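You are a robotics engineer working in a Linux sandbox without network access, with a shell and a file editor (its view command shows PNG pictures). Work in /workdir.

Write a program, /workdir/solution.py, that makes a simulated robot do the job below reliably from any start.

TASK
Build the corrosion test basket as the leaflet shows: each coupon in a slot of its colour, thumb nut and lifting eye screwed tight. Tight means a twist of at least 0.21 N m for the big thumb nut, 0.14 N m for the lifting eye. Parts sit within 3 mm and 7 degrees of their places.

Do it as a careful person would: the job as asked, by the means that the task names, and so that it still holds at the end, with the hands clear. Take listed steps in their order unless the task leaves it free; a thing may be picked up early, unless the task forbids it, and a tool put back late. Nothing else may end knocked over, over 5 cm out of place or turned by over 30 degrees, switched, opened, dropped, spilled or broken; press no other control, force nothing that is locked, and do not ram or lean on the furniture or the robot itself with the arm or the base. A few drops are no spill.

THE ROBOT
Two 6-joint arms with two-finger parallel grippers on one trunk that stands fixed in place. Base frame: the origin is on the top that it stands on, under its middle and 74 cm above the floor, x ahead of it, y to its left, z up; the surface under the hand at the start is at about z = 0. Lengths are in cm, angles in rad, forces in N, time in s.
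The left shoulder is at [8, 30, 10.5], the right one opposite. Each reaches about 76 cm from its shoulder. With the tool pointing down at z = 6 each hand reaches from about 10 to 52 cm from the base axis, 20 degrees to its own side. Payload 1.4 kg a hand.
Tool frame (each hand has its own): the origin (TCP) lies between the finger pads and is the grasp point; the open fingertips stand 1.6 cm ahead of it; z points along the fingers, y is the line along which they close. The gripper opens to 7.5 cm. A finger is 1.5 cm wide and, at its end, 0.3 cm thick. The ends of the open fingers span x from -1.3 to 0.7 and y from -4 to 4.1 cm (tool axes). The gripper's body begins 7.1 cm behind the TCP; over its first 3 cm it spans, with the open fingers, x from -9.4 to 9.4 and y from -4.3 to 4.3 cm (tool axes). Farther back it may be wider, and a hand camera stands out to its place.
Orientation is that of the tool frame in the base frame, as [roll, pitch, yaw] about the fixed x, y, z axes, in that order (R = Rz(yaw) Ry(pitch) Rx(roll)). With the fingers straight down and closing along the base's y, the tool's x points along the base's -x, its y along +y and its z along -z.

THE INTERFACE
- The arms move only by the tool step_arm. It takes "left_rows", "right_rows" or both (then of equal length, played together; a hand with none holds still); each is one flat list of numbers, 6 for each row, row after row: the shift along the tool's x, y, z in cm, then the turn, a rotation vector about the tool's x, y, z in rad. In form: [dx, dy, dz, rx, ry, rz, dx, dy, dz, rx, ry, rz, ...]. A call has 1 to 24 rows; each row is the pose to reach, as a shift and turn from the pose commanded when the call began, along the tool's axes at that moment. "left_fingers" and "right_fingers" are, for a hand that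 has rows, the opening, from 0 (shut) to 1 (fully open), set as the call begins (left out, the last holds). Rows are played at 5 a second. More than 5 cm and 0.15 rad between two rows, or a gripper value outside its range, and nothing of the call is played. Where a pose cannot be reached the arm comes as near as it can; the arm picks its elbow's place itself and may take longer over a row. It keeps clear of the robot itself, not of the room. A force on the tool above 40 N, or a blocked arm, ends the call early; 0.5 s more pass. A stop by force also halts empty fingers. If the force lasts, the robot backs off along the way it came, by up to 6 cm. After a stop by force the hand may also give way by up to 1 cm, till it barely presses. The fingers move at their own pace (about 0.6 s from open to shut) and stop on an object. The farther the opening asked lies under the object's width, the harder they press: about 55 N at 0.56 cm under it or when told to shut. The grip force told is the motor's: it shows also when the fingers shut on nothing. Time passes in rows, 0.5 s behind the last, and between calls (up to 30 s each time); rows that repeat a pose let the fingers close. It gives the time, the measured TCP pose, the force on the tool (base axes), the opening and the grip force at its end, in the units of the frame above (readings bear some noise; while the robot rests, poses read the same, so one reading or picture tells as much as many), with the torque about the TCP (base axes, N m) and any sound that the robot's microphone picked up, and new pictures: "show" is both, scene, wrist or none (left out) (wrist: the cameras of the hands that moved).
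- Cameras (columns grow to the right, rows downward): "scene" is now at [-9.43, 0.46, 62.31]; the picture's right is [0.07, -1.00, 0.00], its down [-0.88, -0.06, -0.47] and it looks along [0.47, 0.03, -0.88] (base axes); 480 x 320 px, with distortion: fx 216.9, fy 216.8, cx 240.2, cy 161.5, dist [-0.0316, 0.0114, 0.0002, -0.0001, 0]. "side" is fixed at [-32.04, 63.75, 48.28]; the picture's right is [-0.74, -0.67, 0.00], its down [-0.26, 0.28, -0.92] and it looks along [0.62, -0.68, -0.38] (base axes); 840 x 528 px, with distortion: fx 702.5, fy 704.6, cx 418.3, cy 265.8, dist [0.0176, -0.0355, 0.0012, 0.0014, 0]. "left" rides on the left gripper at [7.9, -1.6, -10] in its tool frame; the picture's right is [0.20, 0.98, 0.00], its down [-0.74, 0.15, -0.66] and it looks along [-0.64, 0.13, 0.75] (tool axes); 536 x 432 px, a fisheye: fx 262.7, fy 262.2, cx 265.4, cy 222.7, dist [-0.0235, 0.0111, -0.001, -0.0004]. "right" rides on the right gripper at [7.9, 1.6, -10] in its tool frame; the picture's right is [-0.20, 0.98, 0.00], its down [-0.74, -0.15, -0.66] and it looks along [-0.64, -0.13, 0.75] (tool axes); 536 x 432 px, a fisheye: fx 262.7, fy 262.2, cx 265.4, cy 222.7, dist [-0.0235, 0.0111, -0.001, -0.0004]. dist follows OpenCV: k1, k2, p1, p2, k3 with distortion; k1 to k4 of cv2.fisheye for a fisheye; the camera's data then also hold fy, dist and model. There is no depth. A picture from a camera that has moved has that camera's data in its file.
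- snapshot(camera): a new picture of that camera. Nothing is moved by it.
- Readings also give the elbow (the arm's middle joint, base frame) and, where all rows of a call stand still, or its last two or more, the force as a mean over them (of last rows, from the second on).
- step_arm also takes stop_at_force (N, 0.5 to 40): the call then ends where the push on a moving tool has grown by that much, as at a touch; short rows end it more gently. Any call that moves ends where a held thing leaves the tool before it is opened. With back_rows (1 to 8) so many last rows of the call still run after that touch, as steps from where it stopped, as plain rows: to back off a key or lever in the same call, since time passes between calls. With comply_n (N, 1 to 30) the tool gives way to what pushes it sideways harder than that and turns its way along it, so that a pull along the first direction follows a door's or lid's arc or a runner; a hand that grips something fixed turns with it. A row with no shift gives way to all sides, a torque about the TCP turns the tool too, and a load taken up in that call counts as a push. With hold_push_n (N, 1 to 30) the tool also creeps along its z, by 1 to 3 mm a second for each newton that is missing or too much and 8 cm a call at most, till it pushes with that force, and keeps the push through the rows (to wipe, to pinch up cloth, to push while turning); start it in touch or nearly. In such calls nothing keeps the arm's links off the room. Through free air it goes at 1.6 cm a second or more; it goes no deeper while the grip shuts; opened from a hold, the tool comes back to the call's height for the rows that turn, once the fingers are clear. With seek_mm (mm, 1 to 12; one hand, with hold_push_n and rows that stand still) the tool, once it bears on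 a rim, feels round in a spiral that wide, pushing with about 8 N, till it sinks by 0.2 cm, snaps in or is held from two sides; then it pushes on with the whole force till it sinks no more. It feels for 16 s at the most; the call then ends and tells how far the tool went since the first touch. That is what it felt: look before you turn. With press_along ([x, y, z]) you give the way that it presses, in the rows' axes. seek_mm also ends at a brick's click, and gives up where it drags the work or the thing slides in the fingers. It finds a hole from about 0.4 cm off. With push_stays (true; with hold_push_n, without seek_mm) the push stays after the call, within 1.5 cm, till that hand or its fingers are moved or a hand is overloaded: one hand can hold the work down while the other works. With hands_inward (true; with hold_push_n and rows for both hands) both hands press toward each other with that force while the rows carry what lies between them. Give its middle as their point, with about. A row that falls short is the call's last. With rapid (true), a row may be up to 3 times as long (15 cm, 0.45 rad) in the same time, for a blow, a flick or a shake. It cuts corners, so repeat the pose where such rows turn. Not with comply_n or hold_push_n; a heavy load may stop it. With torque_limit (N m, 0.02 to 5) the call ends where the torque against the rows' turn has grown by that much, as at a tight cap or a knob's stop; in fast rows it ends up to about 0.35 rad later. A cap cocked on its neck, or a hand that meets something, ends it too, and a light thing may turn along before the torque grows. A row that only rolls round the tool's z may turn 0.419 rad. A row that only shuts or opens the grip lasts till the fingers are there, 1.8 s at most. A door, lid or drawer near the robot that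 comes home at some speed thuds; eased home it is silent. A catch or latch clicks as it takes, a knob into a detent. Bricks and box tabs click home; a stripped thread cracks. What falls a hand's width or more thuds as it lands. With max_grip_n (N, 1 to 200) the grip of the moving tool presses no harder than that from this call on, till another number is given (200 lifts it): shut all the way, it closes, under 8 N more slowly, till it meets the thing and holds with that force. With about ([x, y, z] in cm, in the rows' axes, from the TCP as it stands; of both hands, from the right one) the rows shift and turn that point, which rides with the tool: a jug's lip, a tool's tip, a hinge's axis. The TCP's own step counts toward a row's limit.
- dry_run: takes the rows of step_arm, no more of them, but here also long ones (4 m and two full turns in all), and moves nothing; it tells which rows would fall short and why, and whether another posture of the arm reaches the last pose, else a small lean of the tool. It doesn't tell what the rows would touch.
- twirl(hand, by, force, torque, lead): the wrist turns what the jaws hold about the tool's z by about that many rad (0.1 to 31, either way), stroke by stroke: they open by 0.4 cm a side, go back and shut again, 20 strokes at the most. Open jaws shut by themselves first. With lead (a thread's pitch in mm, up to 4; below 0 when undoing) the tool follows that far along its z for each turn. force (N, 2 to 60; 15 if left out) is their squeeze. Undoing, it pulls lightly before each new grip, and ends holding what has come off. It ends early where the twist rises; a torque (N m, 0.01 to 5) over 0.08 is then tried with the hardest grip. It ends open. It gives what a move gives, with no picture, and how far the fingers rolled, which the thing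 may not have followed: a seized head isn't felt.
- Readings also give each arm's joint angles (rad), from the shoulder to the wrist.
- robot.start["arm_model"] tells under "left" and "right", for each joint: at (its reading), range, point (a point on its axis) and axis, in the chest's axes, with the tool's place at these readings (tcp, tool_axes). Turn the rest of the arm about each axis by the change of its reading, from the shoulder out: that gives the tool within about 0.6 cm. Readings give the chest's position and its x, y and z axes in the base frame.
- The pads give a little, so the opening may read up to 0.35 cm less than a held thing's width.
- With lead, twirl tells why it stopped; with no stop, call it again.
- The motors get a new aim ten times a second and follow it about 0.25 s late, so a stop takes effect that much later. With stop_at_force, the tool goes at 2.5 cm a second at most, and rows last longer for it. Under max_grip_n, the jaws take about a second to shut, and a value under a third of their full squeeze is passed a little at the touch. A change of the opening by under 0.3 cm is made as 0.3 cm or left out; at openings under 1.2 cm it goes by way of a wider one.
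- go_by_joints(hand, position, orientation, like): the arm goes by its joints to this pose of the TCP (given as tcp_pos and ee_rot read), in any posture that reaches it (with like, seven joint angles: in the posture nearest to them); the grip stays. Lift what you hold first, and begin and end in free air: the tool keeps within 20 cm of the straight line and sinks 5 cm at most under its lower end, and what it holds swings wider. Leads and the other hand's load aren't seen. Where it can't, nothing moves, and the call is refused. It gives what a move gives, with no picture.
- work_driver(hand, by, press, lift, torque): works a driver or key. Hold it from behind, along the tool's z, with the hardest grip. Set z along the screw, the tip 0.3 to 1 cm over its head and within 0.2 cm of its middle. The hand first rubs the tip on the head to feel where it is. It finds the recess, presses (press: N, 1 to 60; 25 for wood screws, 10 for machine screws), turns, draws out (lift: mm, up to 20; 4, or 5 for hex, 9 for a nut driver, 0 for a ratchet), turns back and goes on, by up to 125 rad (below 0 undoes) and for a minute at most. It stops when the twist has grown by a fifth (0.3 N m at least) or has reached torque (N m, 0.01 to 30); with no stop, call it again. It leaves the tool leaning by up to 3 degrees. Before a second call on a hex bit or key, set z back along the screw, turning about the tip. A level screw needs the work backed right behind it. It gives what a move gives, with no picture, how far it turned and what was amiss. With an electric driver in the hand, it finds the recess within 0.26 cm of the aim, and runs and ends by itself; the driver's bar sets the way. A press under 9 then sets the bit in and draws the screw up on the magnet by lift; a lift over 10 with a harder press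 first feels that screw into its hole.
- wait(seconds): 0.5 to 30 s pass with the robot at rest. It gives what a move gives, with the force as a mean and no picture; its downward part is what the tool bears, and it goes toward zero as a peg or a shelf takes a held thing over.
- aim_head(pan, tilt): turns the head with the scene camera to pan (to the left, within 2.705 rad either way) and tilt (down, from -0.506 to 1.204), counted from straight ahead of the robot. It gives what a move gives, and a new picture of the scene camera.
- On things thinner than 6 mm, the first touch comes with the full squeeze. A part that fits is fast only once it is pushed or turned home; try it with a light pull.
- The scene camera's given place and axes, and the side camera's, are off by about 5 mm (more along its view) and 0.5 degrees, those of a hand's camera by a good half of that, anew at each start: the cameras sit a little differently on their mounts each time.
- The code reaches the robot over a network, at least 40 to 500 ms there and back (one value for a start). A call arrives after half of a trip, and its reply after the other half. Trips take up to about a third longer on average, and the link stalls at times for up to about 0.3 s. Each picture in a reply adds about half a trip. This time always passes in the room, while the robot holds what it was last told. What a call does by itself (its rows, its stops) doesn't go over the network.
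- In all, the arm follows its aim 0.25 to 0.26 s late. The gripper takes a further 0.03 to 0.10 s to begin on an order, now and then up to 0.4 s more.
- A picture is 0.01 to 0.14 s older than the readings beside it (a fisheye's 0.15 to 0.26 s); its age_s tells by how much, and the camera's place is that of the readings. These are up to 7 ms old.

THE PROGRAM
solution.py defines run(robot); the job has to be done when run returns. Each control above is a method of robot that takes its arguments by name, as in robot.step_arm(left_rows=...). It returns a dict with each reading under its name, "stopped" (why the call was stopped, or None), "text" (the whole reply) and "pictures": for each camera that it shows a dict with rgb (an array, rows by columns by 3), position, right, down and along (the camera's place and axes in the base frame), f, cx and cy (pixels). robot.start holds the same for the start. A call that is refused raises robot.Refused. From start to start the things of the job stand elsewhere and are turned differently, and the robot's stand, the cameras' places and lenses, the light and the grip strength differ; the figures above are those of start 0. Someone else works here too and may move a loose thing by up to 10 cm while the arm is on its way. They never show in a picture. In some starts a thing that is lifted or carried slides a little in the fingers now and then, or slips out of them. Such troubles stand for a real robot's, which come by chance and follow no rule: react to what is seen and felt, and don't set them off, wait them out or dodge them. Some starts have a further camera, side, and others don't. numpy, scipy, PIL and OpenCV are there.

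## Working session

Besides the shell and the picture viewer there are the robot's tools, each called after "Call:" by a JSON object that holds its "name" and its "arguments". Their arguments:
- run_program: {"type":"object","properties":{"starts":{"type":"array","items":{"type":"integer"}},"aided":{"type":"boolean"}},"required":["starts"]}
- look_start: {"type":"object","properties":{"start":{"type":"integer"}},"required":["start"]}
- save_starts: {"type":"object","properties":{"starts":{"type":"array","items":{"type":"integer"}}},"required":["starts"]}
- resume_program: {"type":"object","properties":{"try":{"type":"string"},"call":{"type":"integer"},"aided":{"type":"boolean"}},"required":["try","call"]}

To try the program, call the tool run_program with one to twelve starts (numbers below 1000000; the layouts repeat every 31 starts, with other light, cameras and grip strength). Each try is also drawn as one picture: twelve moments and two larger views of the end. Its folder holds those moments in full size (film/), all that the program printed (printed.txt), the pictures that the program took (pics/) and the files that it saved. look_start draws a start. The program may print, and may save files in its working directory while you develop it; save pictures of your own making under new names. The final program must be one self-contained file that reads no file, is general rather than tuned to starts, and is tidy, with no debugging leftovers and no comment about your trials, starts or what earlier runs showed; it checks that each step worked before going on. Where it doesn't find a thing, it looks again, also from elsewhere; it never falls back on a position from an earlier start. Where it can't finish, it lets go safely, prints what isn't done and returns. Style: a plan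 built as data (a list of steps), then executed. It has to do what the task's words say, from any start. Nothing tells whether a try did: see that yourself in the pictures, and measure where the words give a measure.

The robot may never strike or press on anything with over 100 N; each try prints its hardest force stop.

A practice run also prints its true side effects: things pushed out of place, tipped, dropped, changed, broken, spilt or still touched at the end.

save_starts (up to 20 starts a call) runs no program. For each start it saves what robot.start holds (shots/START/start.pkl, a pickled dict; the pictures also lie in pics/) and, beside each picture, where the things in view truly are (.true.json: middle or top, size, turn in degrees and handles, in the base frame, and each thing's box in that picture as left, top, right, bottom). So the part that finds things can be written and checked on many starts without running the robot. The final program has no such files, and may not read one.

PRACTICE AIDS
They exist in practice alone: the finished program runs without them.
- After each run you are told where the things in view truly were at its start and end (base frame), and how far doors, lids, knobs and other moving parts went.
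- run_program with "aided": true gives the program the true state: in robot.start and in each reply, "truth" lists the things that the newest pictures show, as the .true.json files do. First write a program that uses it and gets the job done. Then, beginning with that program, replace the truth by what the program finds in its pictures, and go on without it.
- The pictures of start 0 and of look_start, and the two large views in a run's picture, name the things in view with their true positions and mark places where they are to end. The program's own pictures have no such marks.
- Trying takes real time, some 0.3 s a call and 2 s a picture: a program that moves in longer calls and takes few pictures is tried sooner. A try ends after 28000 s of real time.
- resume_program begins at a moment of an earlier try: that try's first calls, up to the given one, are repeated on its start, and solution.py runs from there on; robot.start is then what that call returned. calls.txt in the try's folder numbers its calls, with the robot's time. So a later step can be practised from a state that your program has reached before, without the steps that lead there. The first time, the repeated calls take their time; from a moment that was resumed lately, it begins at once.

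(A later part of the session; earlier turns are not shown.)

```bash
cd /workdir && ls && wc -l src/* dev/* tools/* && cat tools/build.sh
```

```text
dev
pics
runs
scratch
shots
solution.py
src
start0
tools
    79 src/a_geom.py
    73 src/b_kin.py
   162 src/c_vision.py
    65 src/d_fit.py
   211 src/e1_parts.py
   107 src/e2_survey.py
   180 src/f_arm.py
   157 src/g_bench.py
   231 src/h_plan.py
   143 src/i_sight.py
   218 src/j_skills.py
    30 src/k_job.py
    29 dev/ba.py
   119 dev/ba2.py
    63 dev/base.py
    23 dev/c1.py
    35 dev/e1.py
    23 dev/e2.py
    25 dev/e3.py
    31 dev/e4.py
    32 dev/e5.py
    16 dev/e6.py
    32 dev/e7.py
     8 dev/e8.py
    74 dev/harness.py
    13 dev/lib.py
    17 dev/off.py
    29 dev/p1.py
    11 dev/r1.py
    18 dev/r2.py
    13 dev/r3.py
    28 dev/s1.py
    27 dev/s2.py
    55 dev/trace.py
     9 dev/v1.py
    17 dev/viz.py
    35 dev/x.py
     4 tools/L.sh
     3 tools/S.sh
     5 tools/build.sh
    33 tools/cam.py
    12 tools/ed.py
    16 tools/fits.py
    20 tools/kin.py
    11 tools/mont.py
     8 tools/rect.py
    19 tools/tab.py
  2569 total
#!/bin/bash
# build.sh [dev files...]
cd /workdir; cat src/*.py > solution.py
if [ $# -gt 0 ]; then cat dev/harness.py "$@" >> solution.py; fi
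python3 -c "import ast;ast.parse(open('/workdir/solution.py').read())"
```

```bash
cd /workdir && cat src/a_geom.py src/b_kin.py
```

```text
import cv2
import numpy as np
from scipy.spatial import ConvexHull
from scipy.spatial.transform import Rotation

# ---------------------------------------------------------------- geometry
# Lengths are in cm, angles in rad; a pose is a 4 x 4 matrix.

PI = np.pi
DEG = PI / 180
UP = np.array([0.0, 0.0, 1.0])


def pose(xyz=(0, 0, 0), rotvec=(0, 0, 0)):
    T = np.eye(4)
    T[:3, :3] = cv2.Rodrigues(np.array(rotvec, float))[0]
    T[:3, 3] = xyz
    return T


def at(x, y, z=0.0, yaw=0.0):
    return pose((x, y, z), (0, 0, yaw))


def inv(T):
    out = np.eye(4)
    out[:3, :3] = T[:3, :3].T
    out[:3, 3] = -T[:3, :3].T @ T[:3, 3]
    return out


def apply(T, points):
    return np.asarray(points, float) @ T[:3, :3].T + T[:3, 3]


def twist(T):
    """Shift and rotation vector of a pose; the inverse of pose()."""
    return np.r_[T[:3, 3], Rotation.from_matrix(T[:3, :3]).as_rotvec()]


def moved(T, shift):
    return pose(shift) @ T


def between(A, B, share):
    step = twist(inv(A) @ B) * share
    return A @ pose(step[:3], step[3:])


def yaw_of(T):
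    return np.arctan2(T[1, 0], T[0, 0])


def tilt_of(T):
    return np.arccos(np.clip(T[2, 2], -1, 1))


def wrap(angle, period=2 * PI):
    return (angle + period / 2) % period - period / 2


def polar(radius, angle, z=0.0):
    return np.array([radius * np.cos(angle), radius * np.sin(angle), z])


def norm(v):
    return float(np.linalg.norm(v))


def turned(T, centre, angle):
    """The pose T turned about the upright line through centre."""
    return at(*centre[:2], 0, angle) @ at(*-centre[:2]) @ T


def tool(xyz, yaw, lean=0.0):
    """Tool pose with its camera looking toward yaw and its fingers leaning that way from straight down."""
    return at(*xyz, yaw) @ pose(rotvec=(0, PI - lean, 0))


# ---------------------------------------------------------------- the arms' build
# Joint angles here: turn, shoulder, elbow, wrist pitch, wrist swing, roll.

SHOULDERS = {"left": np.array([6.0, 30.0, 10.5]), "right": np.array([6.0, -30.0, 10.5])}
UPPER_ARM, FOREARM, FOREARM_BEND, WRIST = 26.4, np.hypot(24.5, 6.0), np.arctan2(6.0, 24.5), 7.4
WRIST_TO_TCP = np.array([4.4, 0.0, 16.63])
POINT_DOWN = np.diag([-1.0, 1.0, -1.0])
JOINT_LOW = np.array([-2.4, -1.0, 0.5, -1.536, -1.45, -2.059])
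JOINT_HIGH = np.array([2.4, 2.0, 3.0, 1.536, 1.45, 2.059])


def forward(side, q):
    """Tool pose of joint angles q, or a stack of poses of a stack of angles."""
    turn, shoulder, elbow, wrist, swing, roll = np.asarray(q, float).T
    pitch = shoulder + elbow + wrist - PI
    fore = shoulder + elbow - FOREARM_BEND
    out = 2 + UPPER_ARM * np.sin(shoulder) + FOREARM * np.sin(fore) - WRIST * np.sin(pitch)
    up = UPPER_ARM * np.cos(shoulder) + FOREARM * np.cos(fore) - WRIST * np.cos(pitch)
    R = Rotation.from_euler("ZYX", np.stack([turn, pitch, swing], -1)).as_matrix()
    R = R @ Rotation.from_rotvec(roll[..., None] * UP).as_matrix() @ POINT_DOWN
    T = np.zeros(R.shape[:-2] + (4, 4))
    T[..., :3, :3], T[..., 3, 3] = R, 1
    T[..., :3, 3] = SHOULDERS[side] + np.stack([out * np.cos(turn), out * np.sin(turn), up], -1) + R @ WRIST_TO_TCP
    return T


def inverse(side, T):
    """Joint angles of a tool pose or a stack of them, limits aside. Beyond its length the arm is stretched out."""
    x, y, z = np.moveaxis(T[..., :3, 3] - T[..., :3, :3] @ WRIST_TO_TCP - SHOULDERS[side], -1, 0)
    turn = np.arctan2(y, x)
    M, c, s = T[..., :3, :3] @ POINT_DOWN, np.cos(turn)[..., None], np.sin(turn)[..., None]
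    ahead, aside = c * M[..., 0, :] + s * M[..., 1, :], c * M[..., 1, :] - s * M[..., 0, :]
    pitch, roll = np.arctan2(ahead[..., 2], M[..., 2, 2]), np.arctan2(aside[..., 0], aside[..., 1])
    swing = np.arcsin(np.clip(-aside[..., 2], -1, 1))
    out, up = np.hypot(x, y) - 2 + WRIST * np.sin(pitch), z + WRIST * np.cos(pitch)
    span = np.hypot(out, up)
    corner = lambda a, b, opposite: np.arccos(np.clip((a * a + b * b - opposite ** 2) / (2 * a * b), -1, 1))
    shoulder = np.arctan2(out, up) - corner(UPPER_ARM, span, FOREARM)
    elbow = PI + FOREARM_BEND - corner(UPPER_ARM, FOREARM, span)
    return np.stack([turn, shoulder, elbow, PI + pitch - shoulder - elbow, swing, roll], -1)


def gravity_torques(q):
    """Rough weight moments (N m) about the shoulder, the elbow and the wrist."""
    upper = UPPER_ARM * np.sin(q[..., 1])
    fore = FOREARM * np.sin(q[..., 1] + q[..., 2] - FOREARM_BEND)
    hand = 10 * np.sin(q[..., 1] + q[..., 2] + q[..., 3])
    return 0.098 * np.stack([3.2 * upper + 1.95 * fore + hand, 1.95 * fore + hand, hand], -1)


# One finger, with y counted from its pad: the outline that its camera sees, its convex pieces, and balls that fill it.
FINGER_OUTLINE = np.array([[0.647, 2.097, -4.467], [0.648, 0.753, -1.238], [0.654, 0.271, 1.449],
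                           [0.616, 0.02, 1.51], [-0.588, -0.033, 1.341], [-4.179, 0.164, -2.624]])
FINGER_KNEE = [(0.68, 0.05, -1.3), (0.68, 0.78, -1.3), (-3.1, 0.05, -1.3), (-3.1, 0.6, -1.3)]
FINGER_PIECES = [FINGER_KNEE + [(0.68, 0, 1.55), (-0.5, 0, 1.55), (0.68, 0.28, 1.55), (-0.5, 0.28, 1.55)],
                 FINGER_KNEE + [(0.9, 0.3, -7.2), (0.8, 2.9, -6), (0.9, 2.8, -7.2), (-9, 0.3, -6), (-9, 1.5, -6)]]
FINGER_BALLS = np.array(
    [(0.5, 0.14, 1.42, 0.18), (-0.3, 0.14, 1.42, 0.18), (0.4, 0.22, 0.7, 0.26), (-0.9, 0.22, 0.7, 0.24)]
    + [(x, 0.28, -0.1, 0.3) for x in (0.4, -0.6, -1.6)] + [(x, 0.38, -1.2, 0.4) for x in (0.3, -0.6, -1.6, -2.6)]
    + [(x, 0.6, -2.3, 0.6) for x in (0.1, -1.1, -2.3, -3.4)] + [(x, 0.9, -3.7, 0.85) for x in (-0.1, -1.7, -3.3, -4.8)]
    + [(x, 1.35, -5.6, 1.3) for x in (-0.5, -2.5, -4.5)] + [(x, 0.9, -5.5, 0.9) for x in (-6.4, -8, -9.6)])
# The rail, the motors, the camera's stalk and the camera of the right hand.
BODY_BALLS = np.array(
    [(x, y, -8.3, 1.25) for x in (-0.4, -2.6, -5.4, -8.2) for y in (-3.8, -1.9, 0, 1.9, 3.8)]
    + [(-4.4, 0, z, 3.3) for z in (-11.5, -14.5, -17.5)] + [(-4.4, 0, -22, 4.5)]
    + [(x, 0.6 + 0.12 * x, -12.4 + 0.12 * x, 0.7) for x in (-0.5, 1, 2.5, 4, 5.5)] + [(8.6, 1.75, -10.9, 1.9)])


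def hand_balls(side, gap):
    finger = FINGER_BALLS + [0, gap / 2, 0, 0]
    return np.r_[finger, finger * [1, -1, 1, 1], BODY_BALLS * [1, 1 if side == "right" else -1, 1, 1]]
```

```bash
cd /workdir && cat src/c_vision.py src/d_fit.py
```

```text
# ---------------------------------------------------------------- pictures

GREY, RED, BLUE = (1 / 3, 1 / 3, 1 / 3), (1, 0, 0), (0, 0, 1)


class View:
    """A picture with its lens and the camera's pose in the base frame."""

    def __init__(self, picture):
        self.rgb = np.asarray(picture["rgb"], np.float32)
        self.focal = np.array([picture["f"], picture.get("fy", picture["f"])])
        self.centre = np.array([picture["cx"], picture["cy"]])
        self.fisheye = picture.get("model") == "fisheye"
        self.k = np.array(picture.get("dist", [0] * 5), float)
        self.pose = np.eye(4)
        axes = np.stack([picture[name] for name in ("right", "down", "along")], 1)
        self.pose[:3, :3] = Rotation.from_matrix(axes).as_matrix()
        self.pose[:3, 3] = picture["position"]

    def pixels(self, points):
        """Pixels of points given in the camera's axes."""
        xy, z, k = points[..., :2], points[..., 2], self.k
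        r = np.maximum(np.linalg.norm(xy, axis=-1), 1e-9)
        if self.fisheye:
            a = np.arctan2(r, z)
            a2 = a * a
            bent = a * (1 + a2 * (k[0] + a2 * (k[1] + a2 * (k[2] + a2 * k[3]))))
        else:
            a = np.minimum(r / np.maximum(z, 1e-3), 3)
            bent = a * (1 + a * a * (k[0] + a * a * k[1]))
        return xy * (bent / r)[..., None] * self.focal + self.centre

    def project(self, points):
        return self.pixels(apply(inv(self.pose), points))

    def inside(self, uv, border=3):
        rows, cols = self.rgb.shape[:2]
        ok = (uv[..., 0] > border) & (uv[..., 0] < cols - 1 - border)
        ok &= (uv[..., 1] > border) & (uv[..., 1] < rows - 1 - border)
        if self.fisheye:
            ok &= np.linalg.norm(uv - self.centre, axis=-1) < 1.02 * self.focal[0] - border
        return ok

    def sample(self, uv):
        uv = uv.astype(np.float32)
        flat = uv if uv.ndim == 3 else uv[None]
        got = cv2.remap(self.rgb, flat[..., 0], flat[..., 1], cv2.INTER_CUBIC, borderMode=cv2.BORDER_REPLICATE)
        return got if uv.ndim == 3 else got[0]


# An edge is a row: its point, its direction (the shape lies to the left, as the camera sees it),
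# the colour mix in which the shape is the brighter side, and 1 where either side may be brighter.

def edge_rows(points, directions, mix):
    either = mix is None
    return np.c_[points, directions, np.tile([*(GREY if either else mix), either], (len(points), 1))]


def dark(mix):
    return tuple(-m for m in mix)


def ring(centre, radius, mix=None, count=24, span=(0, 2 * PI)):
    a = span[0] + (np.arange(count) + 0.5) / count * (span[1] - span[0])
    c, s, o = np.cos(a), np.sin(a), np.zeros(count)
    return edge_rows(np.asarray(centre) + radius * np.c_[c, s, o], np.c_[-s, c, o], mix)


def line(a, b, mix=None, count=6, trim=0.12):
    a, b = np.asarray(a, float), np.asarray(b, float)
    length = norm(b - a)
    along = np.linspace(trim, length - trim, count) if count > 1 else np.array([length / 2])
    way = (b - a) / length
    return edge_rows(a + along[:, None] * way, np.tile(way, (count, 1)), mix)


def flanks(eye, centre, radius, low, high, mix=None, count=8):
    """The two outlines of an upright cylinder seen from eye."""
    to_eye = eye[:2] - centre[:2]
    if norm(to_eye) < 1.3 * radius:
        return np.zeros((0, 10))
    facing, half = np.arctan2(to_eye[1], to_eye[0]), np.arccos(radius / norm(to_eye))
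    right, left = (np.r_[centre[:2], 0] + polar(radius, facing + s * half) for s in (1, -1))
    return np.r_[line(right + low * UP, right + high * UP, mix, count),
                 line(left + high * UP, left + low * UP, mix, count)]


def near_arc(eye, centre, radius, mix=None, count=16, share=0.9, far=False):
    """The part of a level circle that faces the eye (or faces away)."""
    to_eye = eye[:2] - np.asarray(centre)[:2]
    if norm(to_eye) < 1.15 * radius:
        return ring(centre, radius, mix, count) if far else np.zeros((0, 10))
    facing, half = np.arctan2(to_eye[1], to_eye[0]), np.arccos(radius / norm(to_eye))
    if far:
        facing, half = facing + PI, PI - half
    return ring(centre, radius, mix, count, (facing - share * half, facing + share * half))


def placed(T, edges):
    out = edges.copy()
    out[:, :3] = apply(T, edges[:, :3])
    out[:, 3:6] = edges[:, 3:6] @ T[:3, :3].T
    return out


# A solid is convex: rows (normal, offset) of the planes that bound it.

def prism(radius, low, high, x=0.0, y=0.0, sides=16):
    normals = np.array([polar(1, 2 * PI * i / sides) for i in range(sides)])
    return np.r_[np.c_[normals, normals @ [x, y, 0] + radius], [[0, 0, 1, high], [0, 0, -1, -low]]]


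def block(low, high):
    return np.r_[np.c_[np.eye(3), high], np.c_[-np.eye(3), -np.asarray(low, float)]]


def solid_at(T, solid):
    normals = solid[:, :3] @ T[:3, :3].T
    return np.c_[normals, solid[:, 3] + normals @ T[:3, 3]]


def hidden(eye, points, solids, margin):
    """Which points lie behind one of the solids, each grown by margin."""
    rays, out = points - eye, np.zeros(len(points), bool)
    for solid in solids:
        slope = rays @ solid[:, :3].T
        slope[np.abs(slope) < 1e-9] = 1e-9
        hit = (solid[:, 3] + margin - solid[:, :3] @ eye) / slope
        enter = np.where(slope < 0, hit, 0).max(1)
        leave = np.where(slope > 0, hit, 1).min(1)
        out |= np.maximum(enter, 0) < np.minimum(leave, 1)
    return out


GLOW = 0.13  # pixels by which the bright side of an edge spreads
SLOPE_KERNEL = np.array([[-0.03, -0.14, -0.33, -0.30, 0, 0.30, 0.33, 0.14, 0.03]], np.float32)


def find_edges(view, edges, reach):
    """Looks across each edge (in camera axes) for a step in the picture.

    Returns the edge's pixel, its outward normal, the step's offset along that normal, and the step's height."""
    uv = view.pixels(edges[:, :3])
    along = view.pixels(edges[:, :3] + 0.01 * edges[:, 3:6]) - uv
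    along /= np.maximum(np.linalg.norm(along, axis=1, keepdims=True), 1e-9)
    normal = np.c_[-along[:, 1], along[:, 0]]
    offsets = np.arange(-np.ceil(reach) - 2.5, np.ceil(reach) + 2.6, 0.5)
    across = uv[:, None] + offsets[:, None] * normal[:, None]
    colours = sum(view.sample(across + side * along[:, None]) for side in (-0.8, 0, 0.8)) / 3
    slopes = -cv2.filter2D(colours, -1, SLOPE_KERNEL, borderType=cv2.BORDER_REPLICATE)
    height = np.where(edges[:, 9:] > 0, np.sqrt((slopes ** 2).mean(2)), np.einsum("nkc,nc->nk", slopes, edges[:, 6:9]))
    left, middle, right = height[:, :-2], height[:, 1:-1], height[:, 2:]
    offsets = offsets[1:-1]
    merit = np.where((middle >= left) & (middle > right) & (np.abs(offsets) <= reach), np.maximum(middle, 0), 0)
    merit = np.sqrt(merit) * np.exp(-0.5 * (offsets / reach) ** 2)
    rows, best = np.arange(len(uv)), merit.argmax(1)
    a, b, c = left[rows, best], middle[rows, best], right[rows, best]
    offset = offsets[best] + 0.25 * np.clip((c - a) / np.maximum(2 * b - a - c, 1e-6), -1, 1)
    offset -= GLOW * np.sign(slopes[rows, best + 1].sum(1))
    return uv, normal, offset, np.where((merit[rows, best] > 0) & view.inside(uv), b, 0)


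def visible_edges(view, model, T, screens):
    """The model's edges at pose T that no screen (a solid in the base frame) hides, in the model's own axes."""
    edges = model(apply(inv(T), view.pose[:3, 3]))
    points = apply(T, edges[:, :3])
    return edges[view.inside(view.project(points)) & ~hidden(view.pose[:3, 3], points, screens, 0.12)]


def search(view, model, guesses, span, step, screens=(), blur=1.3):
    """Slides the model from each guess over a level grid. Returns the pose where most edges match."""
    smooth = cv2.GaussianBlur(view.rgb, (0, 0), blur)
    slope_u, slope_v = (cv2.Sobel(smooth, -1, *order, scale=1 / 8) for order in ((1, 0), (0, 1)))
    grid = np.arange(-round(span / step), round(span / step) + 1) * step
    shifts = np.array([(x, y, 0) for x in grid for y in grid if np.hypot(x, y) <= span + step / 2])
    to_camera, best = inv(view.pose), (guesses[0], 0.0)
    for guess in guesses:
        edges = placed(to_camera @ guess, visible_edges(view, model, guess, screens))
        if len(edges) < 8:
            continue
        points = edges[:, :3] + (shifts @ to_camera[:3, :3].T)[:, None]
        uv = view.pixels(points)
        along = view.pixels(edges[:, :3] + 0.01 * edges[:, 3:6]) - view.pixels(edges[:, :3])
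        along /= np.maximum(np.linalg.norm(along, axis=1, keepdims=True), 1e-9)
        u, v = uv[..., 0].astype(np.float32), uv[..., 1].astype(np.float32)
        du, dv = cv2.remap(slope_u, u, v, cv2.INTER_LINEAR), cv2.remap(slope_v, u, v, cv2.INTER_LINEAR)
        inward = du * along[:, 1:] - dv * along[:, :1]
        askew = np.sqrt(((du * along[:, :1] + dv * along[:, 1:]) ** 2).mean(2))
        height = np.where(edges[:, 9] > 0, np.sqrt((inward ** 2).mean(2)), (inward * edges[:, 6:9]).sum(2))
        score = (height / (np.abs(height) + 2 * askew + 3) * view.inside(uv)).sum(1)
        if score.max() > best[1]:
            best = moved(guess, shifts[score.argmax()]), score.max()
    return best[0]


class Fit:
    """A model's pose after fitting, how well the picture fixes it, and the share of its edges that were found."""

    def __init__(self, T, information, share, count):
        self.pose, self.information, self.share, self.count = T, information, share, count


def fit(view, model, guess, spread, screens=(), reaches=(4, 3, 2, 1.5, 1.5), least_step=5.0, prior=None):
    """Moves the model onto the picture's edges; spread is how far it may lie off the prior, in its own axes."""
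    T, to_camera = guess, inv(view.pose)
    prior = guess if prior is None else prior
    stiffness = np.diag(1 / np.square(spread))
    for reach in reaches:
        edges = visible_edges(view, model, T, screens)
        if len(edges) < 6:
            return Fit(T, np.zeros((6, 6)), 0.0, 0)
        uv, normal, offset, height = find_edges(view, placed(to_camera @ T, edges), reach)
        nudged = [apply(to_camera @ T @ pose(d[:3], d[3:]), edges[:, :3]) for d in np.eye(6) * 1e-4]
        J = np.stack([((view.pixels(p) - uv) * normal).sum(1) for p in nudged], 1) / 1e-4
        trust = np.where(height > least_step, height / (height + 3 * least_step), 0) / 0.35 ** 2
        pull = stiffness @ twist(inv(T) @ prior)
        d, scale = np.zeros(6), reach / 2
        for _ in range(5):
            weight = trust / (1 + ((offset - J @ d) / scale) ** 2) ** 2
            information = J.T @ (weight[:, None] * J)
            d = np.linalg.solve(information + stiffness, J.T @ (weight * offset) + pull)
            scale = max(0.85 * scale, reach / 3)
        T = T @ pose(d[:3], d[3:])
    found = (trust > 0) & (np.abs(offset - J @ d) < 0.6)
    return Fit(T, information, float(found.mean()), int(found.sum()))
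```

```bash
cd /workdir && cat src/e1_parts.py src/e2_survey.py
```

```text
# ---------------------------------------------------------------- the parts
# Each part has its origin in the middle of its underside, z up.

REDDER, BLUER, WARMER = (0.7, -0.7, 0), (-0.7, 0, 0.7), (0.7, 0, -0.7)
AXIS = np.zeros(3)
ROD_TOP = 14.8
SLOT_RADIUS, HOLE_RADIUS, PIN = 3.6, 4.6, polar(4.2, -PI / 2)
HOLE_ANGLES = (90 * DEG, 210 * DEG, 330 * DEG)
EYE_RING = 3.03


def finger_edges(gap):
    edges = []
    for side in (1, -1):
        corners = (FINGER_OUTLINE + [0, gap / 2, 0]) * [1, side, 1]
        for i, (count, trim) in enumerate(((8, 0.4), (7, 0.3), (1, 0), (3, 0.25), (10, 0.4))):
            edges.append(line(corners[i], corners[i + 1], None, count, trim))
    return np.concatenate(edges)


def hand_solids(gap):
    hulls = [ConvexHull((np.array(piece) + [0, gap / 2, 0]) * [1, side, 1]).equations * [1, 1, 1, -1]
             for piece in FINGER_PIECES for side in (1, -1)]
    return hulls + [block((-10, -6, -20), (1.2, 6, -6.6))]


def unhidden(eye, edges, *solids):
    edges = np.concatenate(edges)
    return edges[~hidden(eye, edges[:, :3], solids, 0.0)]


def rod_edges(eye, low=1.8):
    """The foot's rod from the height low up."""
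    return np.r_[flanks(eye, AXIS, 0.4, low, ROD_TOP - 0.2, None, int(1.5 * (ROD_TOP - low)) + 2),
                 near_arc(eye, (0, 0, ROD_TOP), 0.36, None, 4, 0.55, far=True)]


def foot_edges(eye):
    pin = [flanks(eye, PIN, 0.28, 1.5, 3.0, REDDER, 4), near_arc(eye, PIN + 1.5 * UP, 0.28, REDDER, 3, 0.6),
           near_arc(eye, PIN + 3.0 * UP, 0.26, REDDER, 4, 0.6, far=True)]
    plate = unhidden(eye, [ring((0, 0, 1.5), 5.985, RED, 60)] + pin, prism(0.55, 1.6, ROD_TOP))
    return np.r_[plate, rod_edges(eye)]


def carrier_marks():
    z, inner, outer, half = 1.82, 2.446, 4.76, 0.73
    mark = np.concatenate(
        [line((inner, -half, z), (outer, -half, z), dark(BLUE)), line((outer, half, z), (inner, half, z), dark(BLUE))]
        + [line((x, a, z), (x, b, z), dark(BLUE), 1) for x, a, b in
           ((outer, -half, -0.3), (outer, 0.3, half), (inner, half, 0.3), (inner, -0.3, -half))])
    return np.concatenate([placed(at(0, 0, 0, i * PI / 3), mark) for i in range(6)]
                          + [ring(polar(HOLE_RADIUS, a, z), 0.894, dark(GREY), 16) for a in HOLE_ANGLES]
                          + [ring(PIN + z * UP, 0.755, REDDER, 20), ring((0, 0, 1.8), 5.6, RED, 48)])


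CARRIER_MARKS = carrier_marks()


def carrier_edges(eye):
    return np.r_[unhidden(eye, [CARRIER_MARKS], prism(1.3, 1.8, 3.65)), ring((0, 0, 3.6), 0.45, dark(GREY), 12)]


def keeper_edges(eye):
    plate = [ring((0, 0, 0.8), 5.6, RED, 48)] + [ring(polar(HOLE_RADIUS, a, 0.8), 0.4, dark(GREY), 12) for a in HOLE_ANGLES]
    return np.r_[unhidden(eye, plate, prism(1.3, 0.8, 2.45)), ring((0, 0, 2.4), 0.45, dark(GREY), 12),
                 near_arc(eye, (0, 0, 2.4), 1.19, GREY, 6)]


def tube_edges(eye, radius, height, mix, bore):
    return np.r_[flanks(eye, AXIS, radius, 0, height, mix, max(1, int(2.5 * height))),
                 near_arc(eye, 0.04 * UP, radius, mix, 10), near_arc(eye, height * UP, radius, mix, 14, far=True),
                 near_arc(eye, height * UP, radius, GREY, 10), ring(height * UP, bore, dark(GREY), 10)]


def sleeve_edges(eye):
    return tube_edges(eye, 0.89, 3.98, BLUER, 0.47)


def nut_edges(eye):
    return tube_edges(eye, 1.57, 1.29, dark(BLUE), 0.425)


def washer_edges(eye):
    return np.r_[ring(0.5 * UP, 1.24, GREY, 24), ring(0.5 * UP, 0.5, dark(GREY), 12)]


def guard_edges(eye):
    return np.r_[flanks(eye, AXIS, 0.5, 0.15, 7.0, None, 14), near_arc(eye, 0.05 * UP, 0.45, None, 5, 0.6),
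                 near_arc(eye, 7.05 * UP, 0.5, GREY, 5), near_arc(eye, 8.05 * UP, 0.15, None, 1, 0.1, far=True)]


def coupon_edges(eye):
    """The edges of the coupon's outline."""
    half, centre = np.array([0.99, 0.145, 3.5]), 3.5 * UP
    facing = lambda axis, sign: sign * (eye - centre)[axis] > half[axis]
    edges = []
    for along, a, b in ((0, 1, 2), (1, 2, 0), (2, 0, 1)):
        for sa in (1, -1):
            for sb in (1, -1):
                if facing(a, sa) != facing(b, sb):
                    middle, run = centre.copy(), np.eye(3)[along] * half[along]
                    middle[[a, b]] += sa * half[a], sb * half[b]
                    edges.append(line(middle - run, middle + run, None, (8, 1, 14)[along], 0.2))
    return np.concatenate(edges)


def eye_edges(eye):
    """The collar's outline, and the ring's: a hoop of round bar in the xz plane."""
    a = np.arange(28) * 2 * PI / 28
    radial, along = np.c_[np.cos(a), 0 * a, np.sin(a)], np.c_[-np.sin(a), 0 * a, np.cos(a)]
    core = EYE_RING * UP + 1.2 * radial
    outward = np.cross(along, eye - core)
    outward /= np.linalg.norm(outward, axis=1, keepdims=True)
    hoop = np.r_[edge_rows(core + 0.32 * outward, along, RED), edge_rows(core - 0.32 * outward, -along, RED)]
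    face = block((-1.5, -0.35, 1.6), (1.5, 0.35, 2.4))
    collar = [flanks(eye, AXIS, 1.03, 0, 1.6, RED, 6), near_arc(eye, AXIS, 1.03, RED, 10, far=eye[2] < 0)]
    if eye[2] < 0:
        collar[1][:, 3:6] *= -1
    return np.r_[unhidden(eye, [hoop], prism(1.15, -0.1, 1.9)), unhidden(eye, collar, face)]


def rack_edges(eye):
    corners = [(-12.8, -5.5, 1.8), (12.8, -5.5, 1.8), (12.8, 5.5, 1.8), (-12.8, 5.5, 1.8)]
    return np.concatenate([line(corners[i], corners[(i + 1) % 4], RED, count, 0.4)
                           for i, count in enumerate((40, 20, 40, 20))])


def cylinder(radius, low, high, x=0.0, y=0.0):
    """A block of a part's shape: middle x and y, half length, half width, corner radius, bottom and top."""
    return x, y, 0, 0, radius, low, high


def slab(half_length, half_width, low, high):
    return 0, 0, half_length, half_width, 0, low, high


KINDS = {
    "foot": (foot_edges, [cylinder(6, 0, 1.5), cylinder(0.3, 1.5, 3, *PIN[:2]), cylinder(0.4, 1.5, ROD_TOP)]),
    "carrier": (carrier_edges, [cylinder(5.6, 0, 1.8), cylinder(1.2, 1.8, 3.6)]),
    "sleeve": (sleeve_edges, [cylinder(0.9, 0, 4)]),
    "coupon": (coupon_edges, [slab(1, 0.15, 0, 7)]),
    "guard": (guard_edges, [cylinder(0.5, 0, 7.1), cylinder(0.3, 7.1, 8.1)]),
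    "keeper": (keeper_edges, [cylinder(5.6, 0, 0.8), cylinder(1.2, 0.8, 2.4)]),
    "washer": (washer_edges, [cylinder(1.25, 0, 0.5)]),
    "nut": (nut_edges, [cylinder(1.6, 0, 1.3)]),
    "eye": (eye_edges, [cylinder(1.05, 0, 1.8), slab(1.55, 0.35, 1.8, 4.6)]),
    "rack": (rack_edges, [slab(12.8, 5.5, 0, 1.8)]),
}
EYE_LYING = pose((0, 2.25, 1.41), (103 * DEG, 0, 0))


def distances(points, blocks):
    """Distance from each point to each block; a block's row is followed by its yaw."""
    x, y, half_x, half_y, radius, low, high, yaw = blocks.T
    dx, dy, z = points[..., 0, None] - x, points[..., 1, None] - y, points[..., 2, None]
    u, v = np.abs(dx * np.cos(yaw) + dy * np.sin(yaw)) - half_x, np.abs(dy * np.cos(yaw) - dx * np.sin(yaw)) - half_y
    level = np.hypot(np.maximum(u, 0), np.maximum(v, 0)) + np.minimum(np.maximum(u, v), 0) - radius
    upright = np.maximum(low - z, z - high)
    return np.hypot(np.maximum(level, 0), np.maximum(upright, 0)) + np.minimum(np.maximum(level, upright), 0)


class Thing:
    """A part or the rack. Its pose is kept relative to what bears it: another thing, a hand, or the bench (None).

    posture is the way it rests on the bench: its pose above the place that it takes there."""

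    def __init__(self, name, kind, local, bearer=None):
        self.name, self.kind, self.local, self.bearer = name, kind, local, bearer
        self.edges, self.shape = KINDS[kind]
        self.sighted, self.posture = False, np.eye(4)

    @property
    def pose(self):
        return self.local if self.bearer is None else self.bearer.pose @ self.local

    @property
    def middle(self):
        return apply(self.pose, (self.shape[-1][-1] if self.kind != "foot" else 2) / 2 * UP)

    @property
    def lying(self):
        return tilt_of(self.pose) > 0.3

    @property
    def root(self):
        return self.bearer.root if isinstance(self.bearer, Thing) else self

    def solids(self, T):
        return [solid_at(T, prism(r, low, high, x, y) if r else block((-hx, -hy, low), (hx, hy, high)))
                for x, y, hx, hy, r, low, high in self.shape]

    def blocks(self):
        T = self.pose
        if self.lying:
            balls = self.balls()
            return [(*cylinder(r, z - r, z + r, x, y), 0) for (x, y, z), r in zip(apply(T, balls[:, :3]), 1.2 * balls[:, 3])]
        return [(*apply(T, (x, y, 0))[:2], hx, hy, r, low + T[2, 3], high + T[2, 3], yaw_of(T))
                for x, y, hx, hy, r, low, high in self.shape]

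    def balls(self):
        """Balls along the rims of its blocks, in its own axes."""
        balls = []
        for x, y, hx, hy, r, low, high in self.shape:
            size = min(max(hy, r), (high - low) / 2, 0.9)
            count = 1 if r <= size else int(4 * r) + 2
            plan = [polar(r - size, 2 * PI * i / count) for i in range(count)] if r else [(hx - size, 0, 0), (size - hx, 0, 0)]
            for z in np.linspace(low + size, high - size, int((high - low - 2 * size) / 1.2 + 1.8)):
                balls += [(x + px, y + py, z, size) for px, py, _ in plan]
        return np.array(balls)


# ---------------------------------------------------------------- finding things by their colours
# A colour is told by its brightness, redness and greenness, as logarithms and relative to the bench top.

PALETTE = {"bench": (0, 0, 0), "shade": (-0.4, 0, 0), "white": (0.55, 0.42, 0.22), "grey": (0.15, 0.31, 0.13),
           "dark": (-0.6, 0.33, 0.15), "blue": (-0.42, -0.5, -0.29), "purple": (-0.32, 0.35, -0.21),
           "warm": (0.1, 0.9, 0.45)}
# The height at which a thing shows its colours, its radius there, and the least share of each group of colours.
LOOKS = {
    "rack": (1.8, 5.4, [(0.6, "purple")]),
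    "carrier": (1.8, 5.4, [(0.5, "white"), (0.08, "warm"), (0.9, "white", "warm", "grey", "dark")]),
    "foot": (1.5, 5.7, [(0.92, "white")]),
    "keeper": (0.8, 5.4, [(0.9, "grey")]),
    "sleeve": (2.0, 1.0, [(0.8, "blue")]),
    "nut": (0.8, 1.5, [(0.9, "dark")]),
    "eye": (1.0, 1.9, [(0.55, "white", "grey"), (0.08, "white")]),
}
CELL, MAP_CORNER = 0.4, np.array([-10.0, -60.0])
MAP = np.stack(np.meshgrid(*[MAP_CORNER[i] + CELL * np.arange(n) for i, n in enumerate((200, 320))], indexing="ij"), -1)


def disc(radius):
    reach = np.arange(-int(radius / CELL), int(radius / CELL) + 1) * CELL
    return (np.hypot(*np.meshgrid(reach, reach)) <= radius).astype(np.uint8)


def cells_of(points):
    index = np.rint((np.asarray(points)[..., :2] - MAP_CORNER) / CELL).astype(int)
    return tuple(np.clip(index[..., i], 0, MAP.shape[i] - 1) for i in range(2))


class Survey:
    """A view with each pixel put to a colour of the palette, or marked as part of a known thing."""

    NAMES = list(PALETTE) + ["known"]

    def __init__(self, view):
        self.view = view
        logs = np.log(cv2.GaussianBlur(view.rgb, (0, 0), 0.5) + 4)
        rows, cols, inside = self.pixels_of(0.0)
        top = logs[rows, cols][inside]
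        blueness = top[:, 2] - top[:, 0]
        bench = np.median(top[blueness > np.percentile(blueness, 97) - 0.15], 0)
        red, green, blue = np.moveaxis(logs - bench, -1, 0)
        tones = np.stack([green, red - blue, green - blue], -1)
        misfit = (((tones[:, :, None] - list(PALETTE.values())) * [0.55, 1, 1.3]) ** 2).sum(-1)
        self.colours = misfit.argmin(-1).astype(np.uint8)

    def pixels_of(self, height):
        uv = self.view.project(np.dstack([MAP, np.full(MAP.shape[:2], height)]))
        rows, cols = (np.clip(np.rint(uv[..., 1 - i]).astype(int), 0, self.view.rgb.shape[i] - 1) for i in range(2))
        return rows, cols, self.view.inside(uv)

    def explain(self, blocks, margin=0.7):
        """Marks the pixels that these blocks cover."""
        for x, y, half_x, half_y, radius, low, high, yaw in blocks:
            rim = np.array([polar(1, (i + 0.5) * PI / 8) for i in range(16)])
            rim = rim * (radius + margin) + np.sign(rim) * [half_x, half_y, 0]
            uv = self.view.project(apply(at(x, y, 0, yaw), np.r_[rim + low * UP, rim + (high + margin) * UP]))
            cv2.fillConvexPoly(self.colours, cv2.convexHull(np.rint(uv).astype(np.int32)), self.NAMES.index("known"))

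    def mask(self, height, *names):
        """The map's cells that show one of these colours."""
        rows, cols, inside = self.pixels_of(height)
        return np.isin(self.colours[rows, cols], [self.NAMES.index(name) for name in names]) & inside

    def share(self, height, radius, *names):
        kernel = disc(radius).astype(np.float32)
        return cv2.filter2D(self.mask(height, *names).astype(np.float32), -1, kernel / kernel.sum())

    def likeness(self, kind):
        """How much each cell looks like a thing of this kind with bare bench around it."""
        height, radius, groups = LOOKS[kind]
        within = np.prod([np.minimum(self.share(height, radius, *names) / least, 1) for least, *names in groups], 0)
        middle = self.share(height, radius + 0.5, *{name for _, *names in groups for name in names})
        if kind == "rack":
            return within * middle
        inner, outer = disc(radius + 1.0).sum(), disc(radius + 2.6).sum()
        bare = [self.share(height, radius + more, "bench", "shade", "blue", "known") for more in (1.0, 2.6)]
        around = (bare[1] * outer - bare[0] * inner) / (outer - inner)
        return within * (0.7 + 0.3 * middle) * np.clip((around - 0.4) / 0.5, 0.2, 1)

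    def candidates(self, kind, count=4):
        """Places where a thing of this kind may stand, the likeliest first, with their likeness."""
        likeness, found = self.likeness(kind) * (np.abs(MAP[..., 0] - 30) < 32) * (np.abs(MAP[..., 1]) < 50), []
        while len(found) < count and likeness.max() > 0.1:
            cell = np.unravel_index(likeness.argmax(), likeness.shape)
            found.append((self.rack_at(MAP[cell]) if kind == "rack" else at(*MAP[cell]), likeness[cell]))
            likeness[np.linalg.norm(MAP - MAP[cell], axis=2) < 2 * LOOKS[kind][1] + 1] = 0
        return found

    def rack_at(self, xy):
        purple = cv2.morphologyEx(self.mask(1.8, "purple").astype(np.uint8), cv2.MORPH_OPEN, disc(0.5))
        patches = cv2.connectedComponents(cv2.morphologyEx(purple, cv2.MORPH_CLOSE, disc(2.0)))[1]
        points = MAP[(patches == patches[cells_of(xy)]) & (purple > 0)]
        middle, (length, width), degrees = cv2.minAreaRect(np.r_[points, [xy]].astype(np.float32))
        return at(*middle, 0, wrap(degrees * DEG + (PI / 2 if width > length else 0), PI))

    def is_bare(self, xy):
        return self.share(0.8, 1.2, "bench", "shade")[cells_of(xy)] > 0.95

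    def clutter(self):
        """Each cell's distance from whatever stands on the bench, ahead of the robot, and is not known."""
        taken = self.mask(0.0, *self.NAMES[2:-1]) & (MAP[..., 0] > 16)
        taken = cv2.morphologyEx(taken.astype(np.uint8), cv2.MORPH_OPEN, disc(0.9))
        return CELL * cv2.distanceTransform(1 - taken, cv2.DIST_L2, 5)
```

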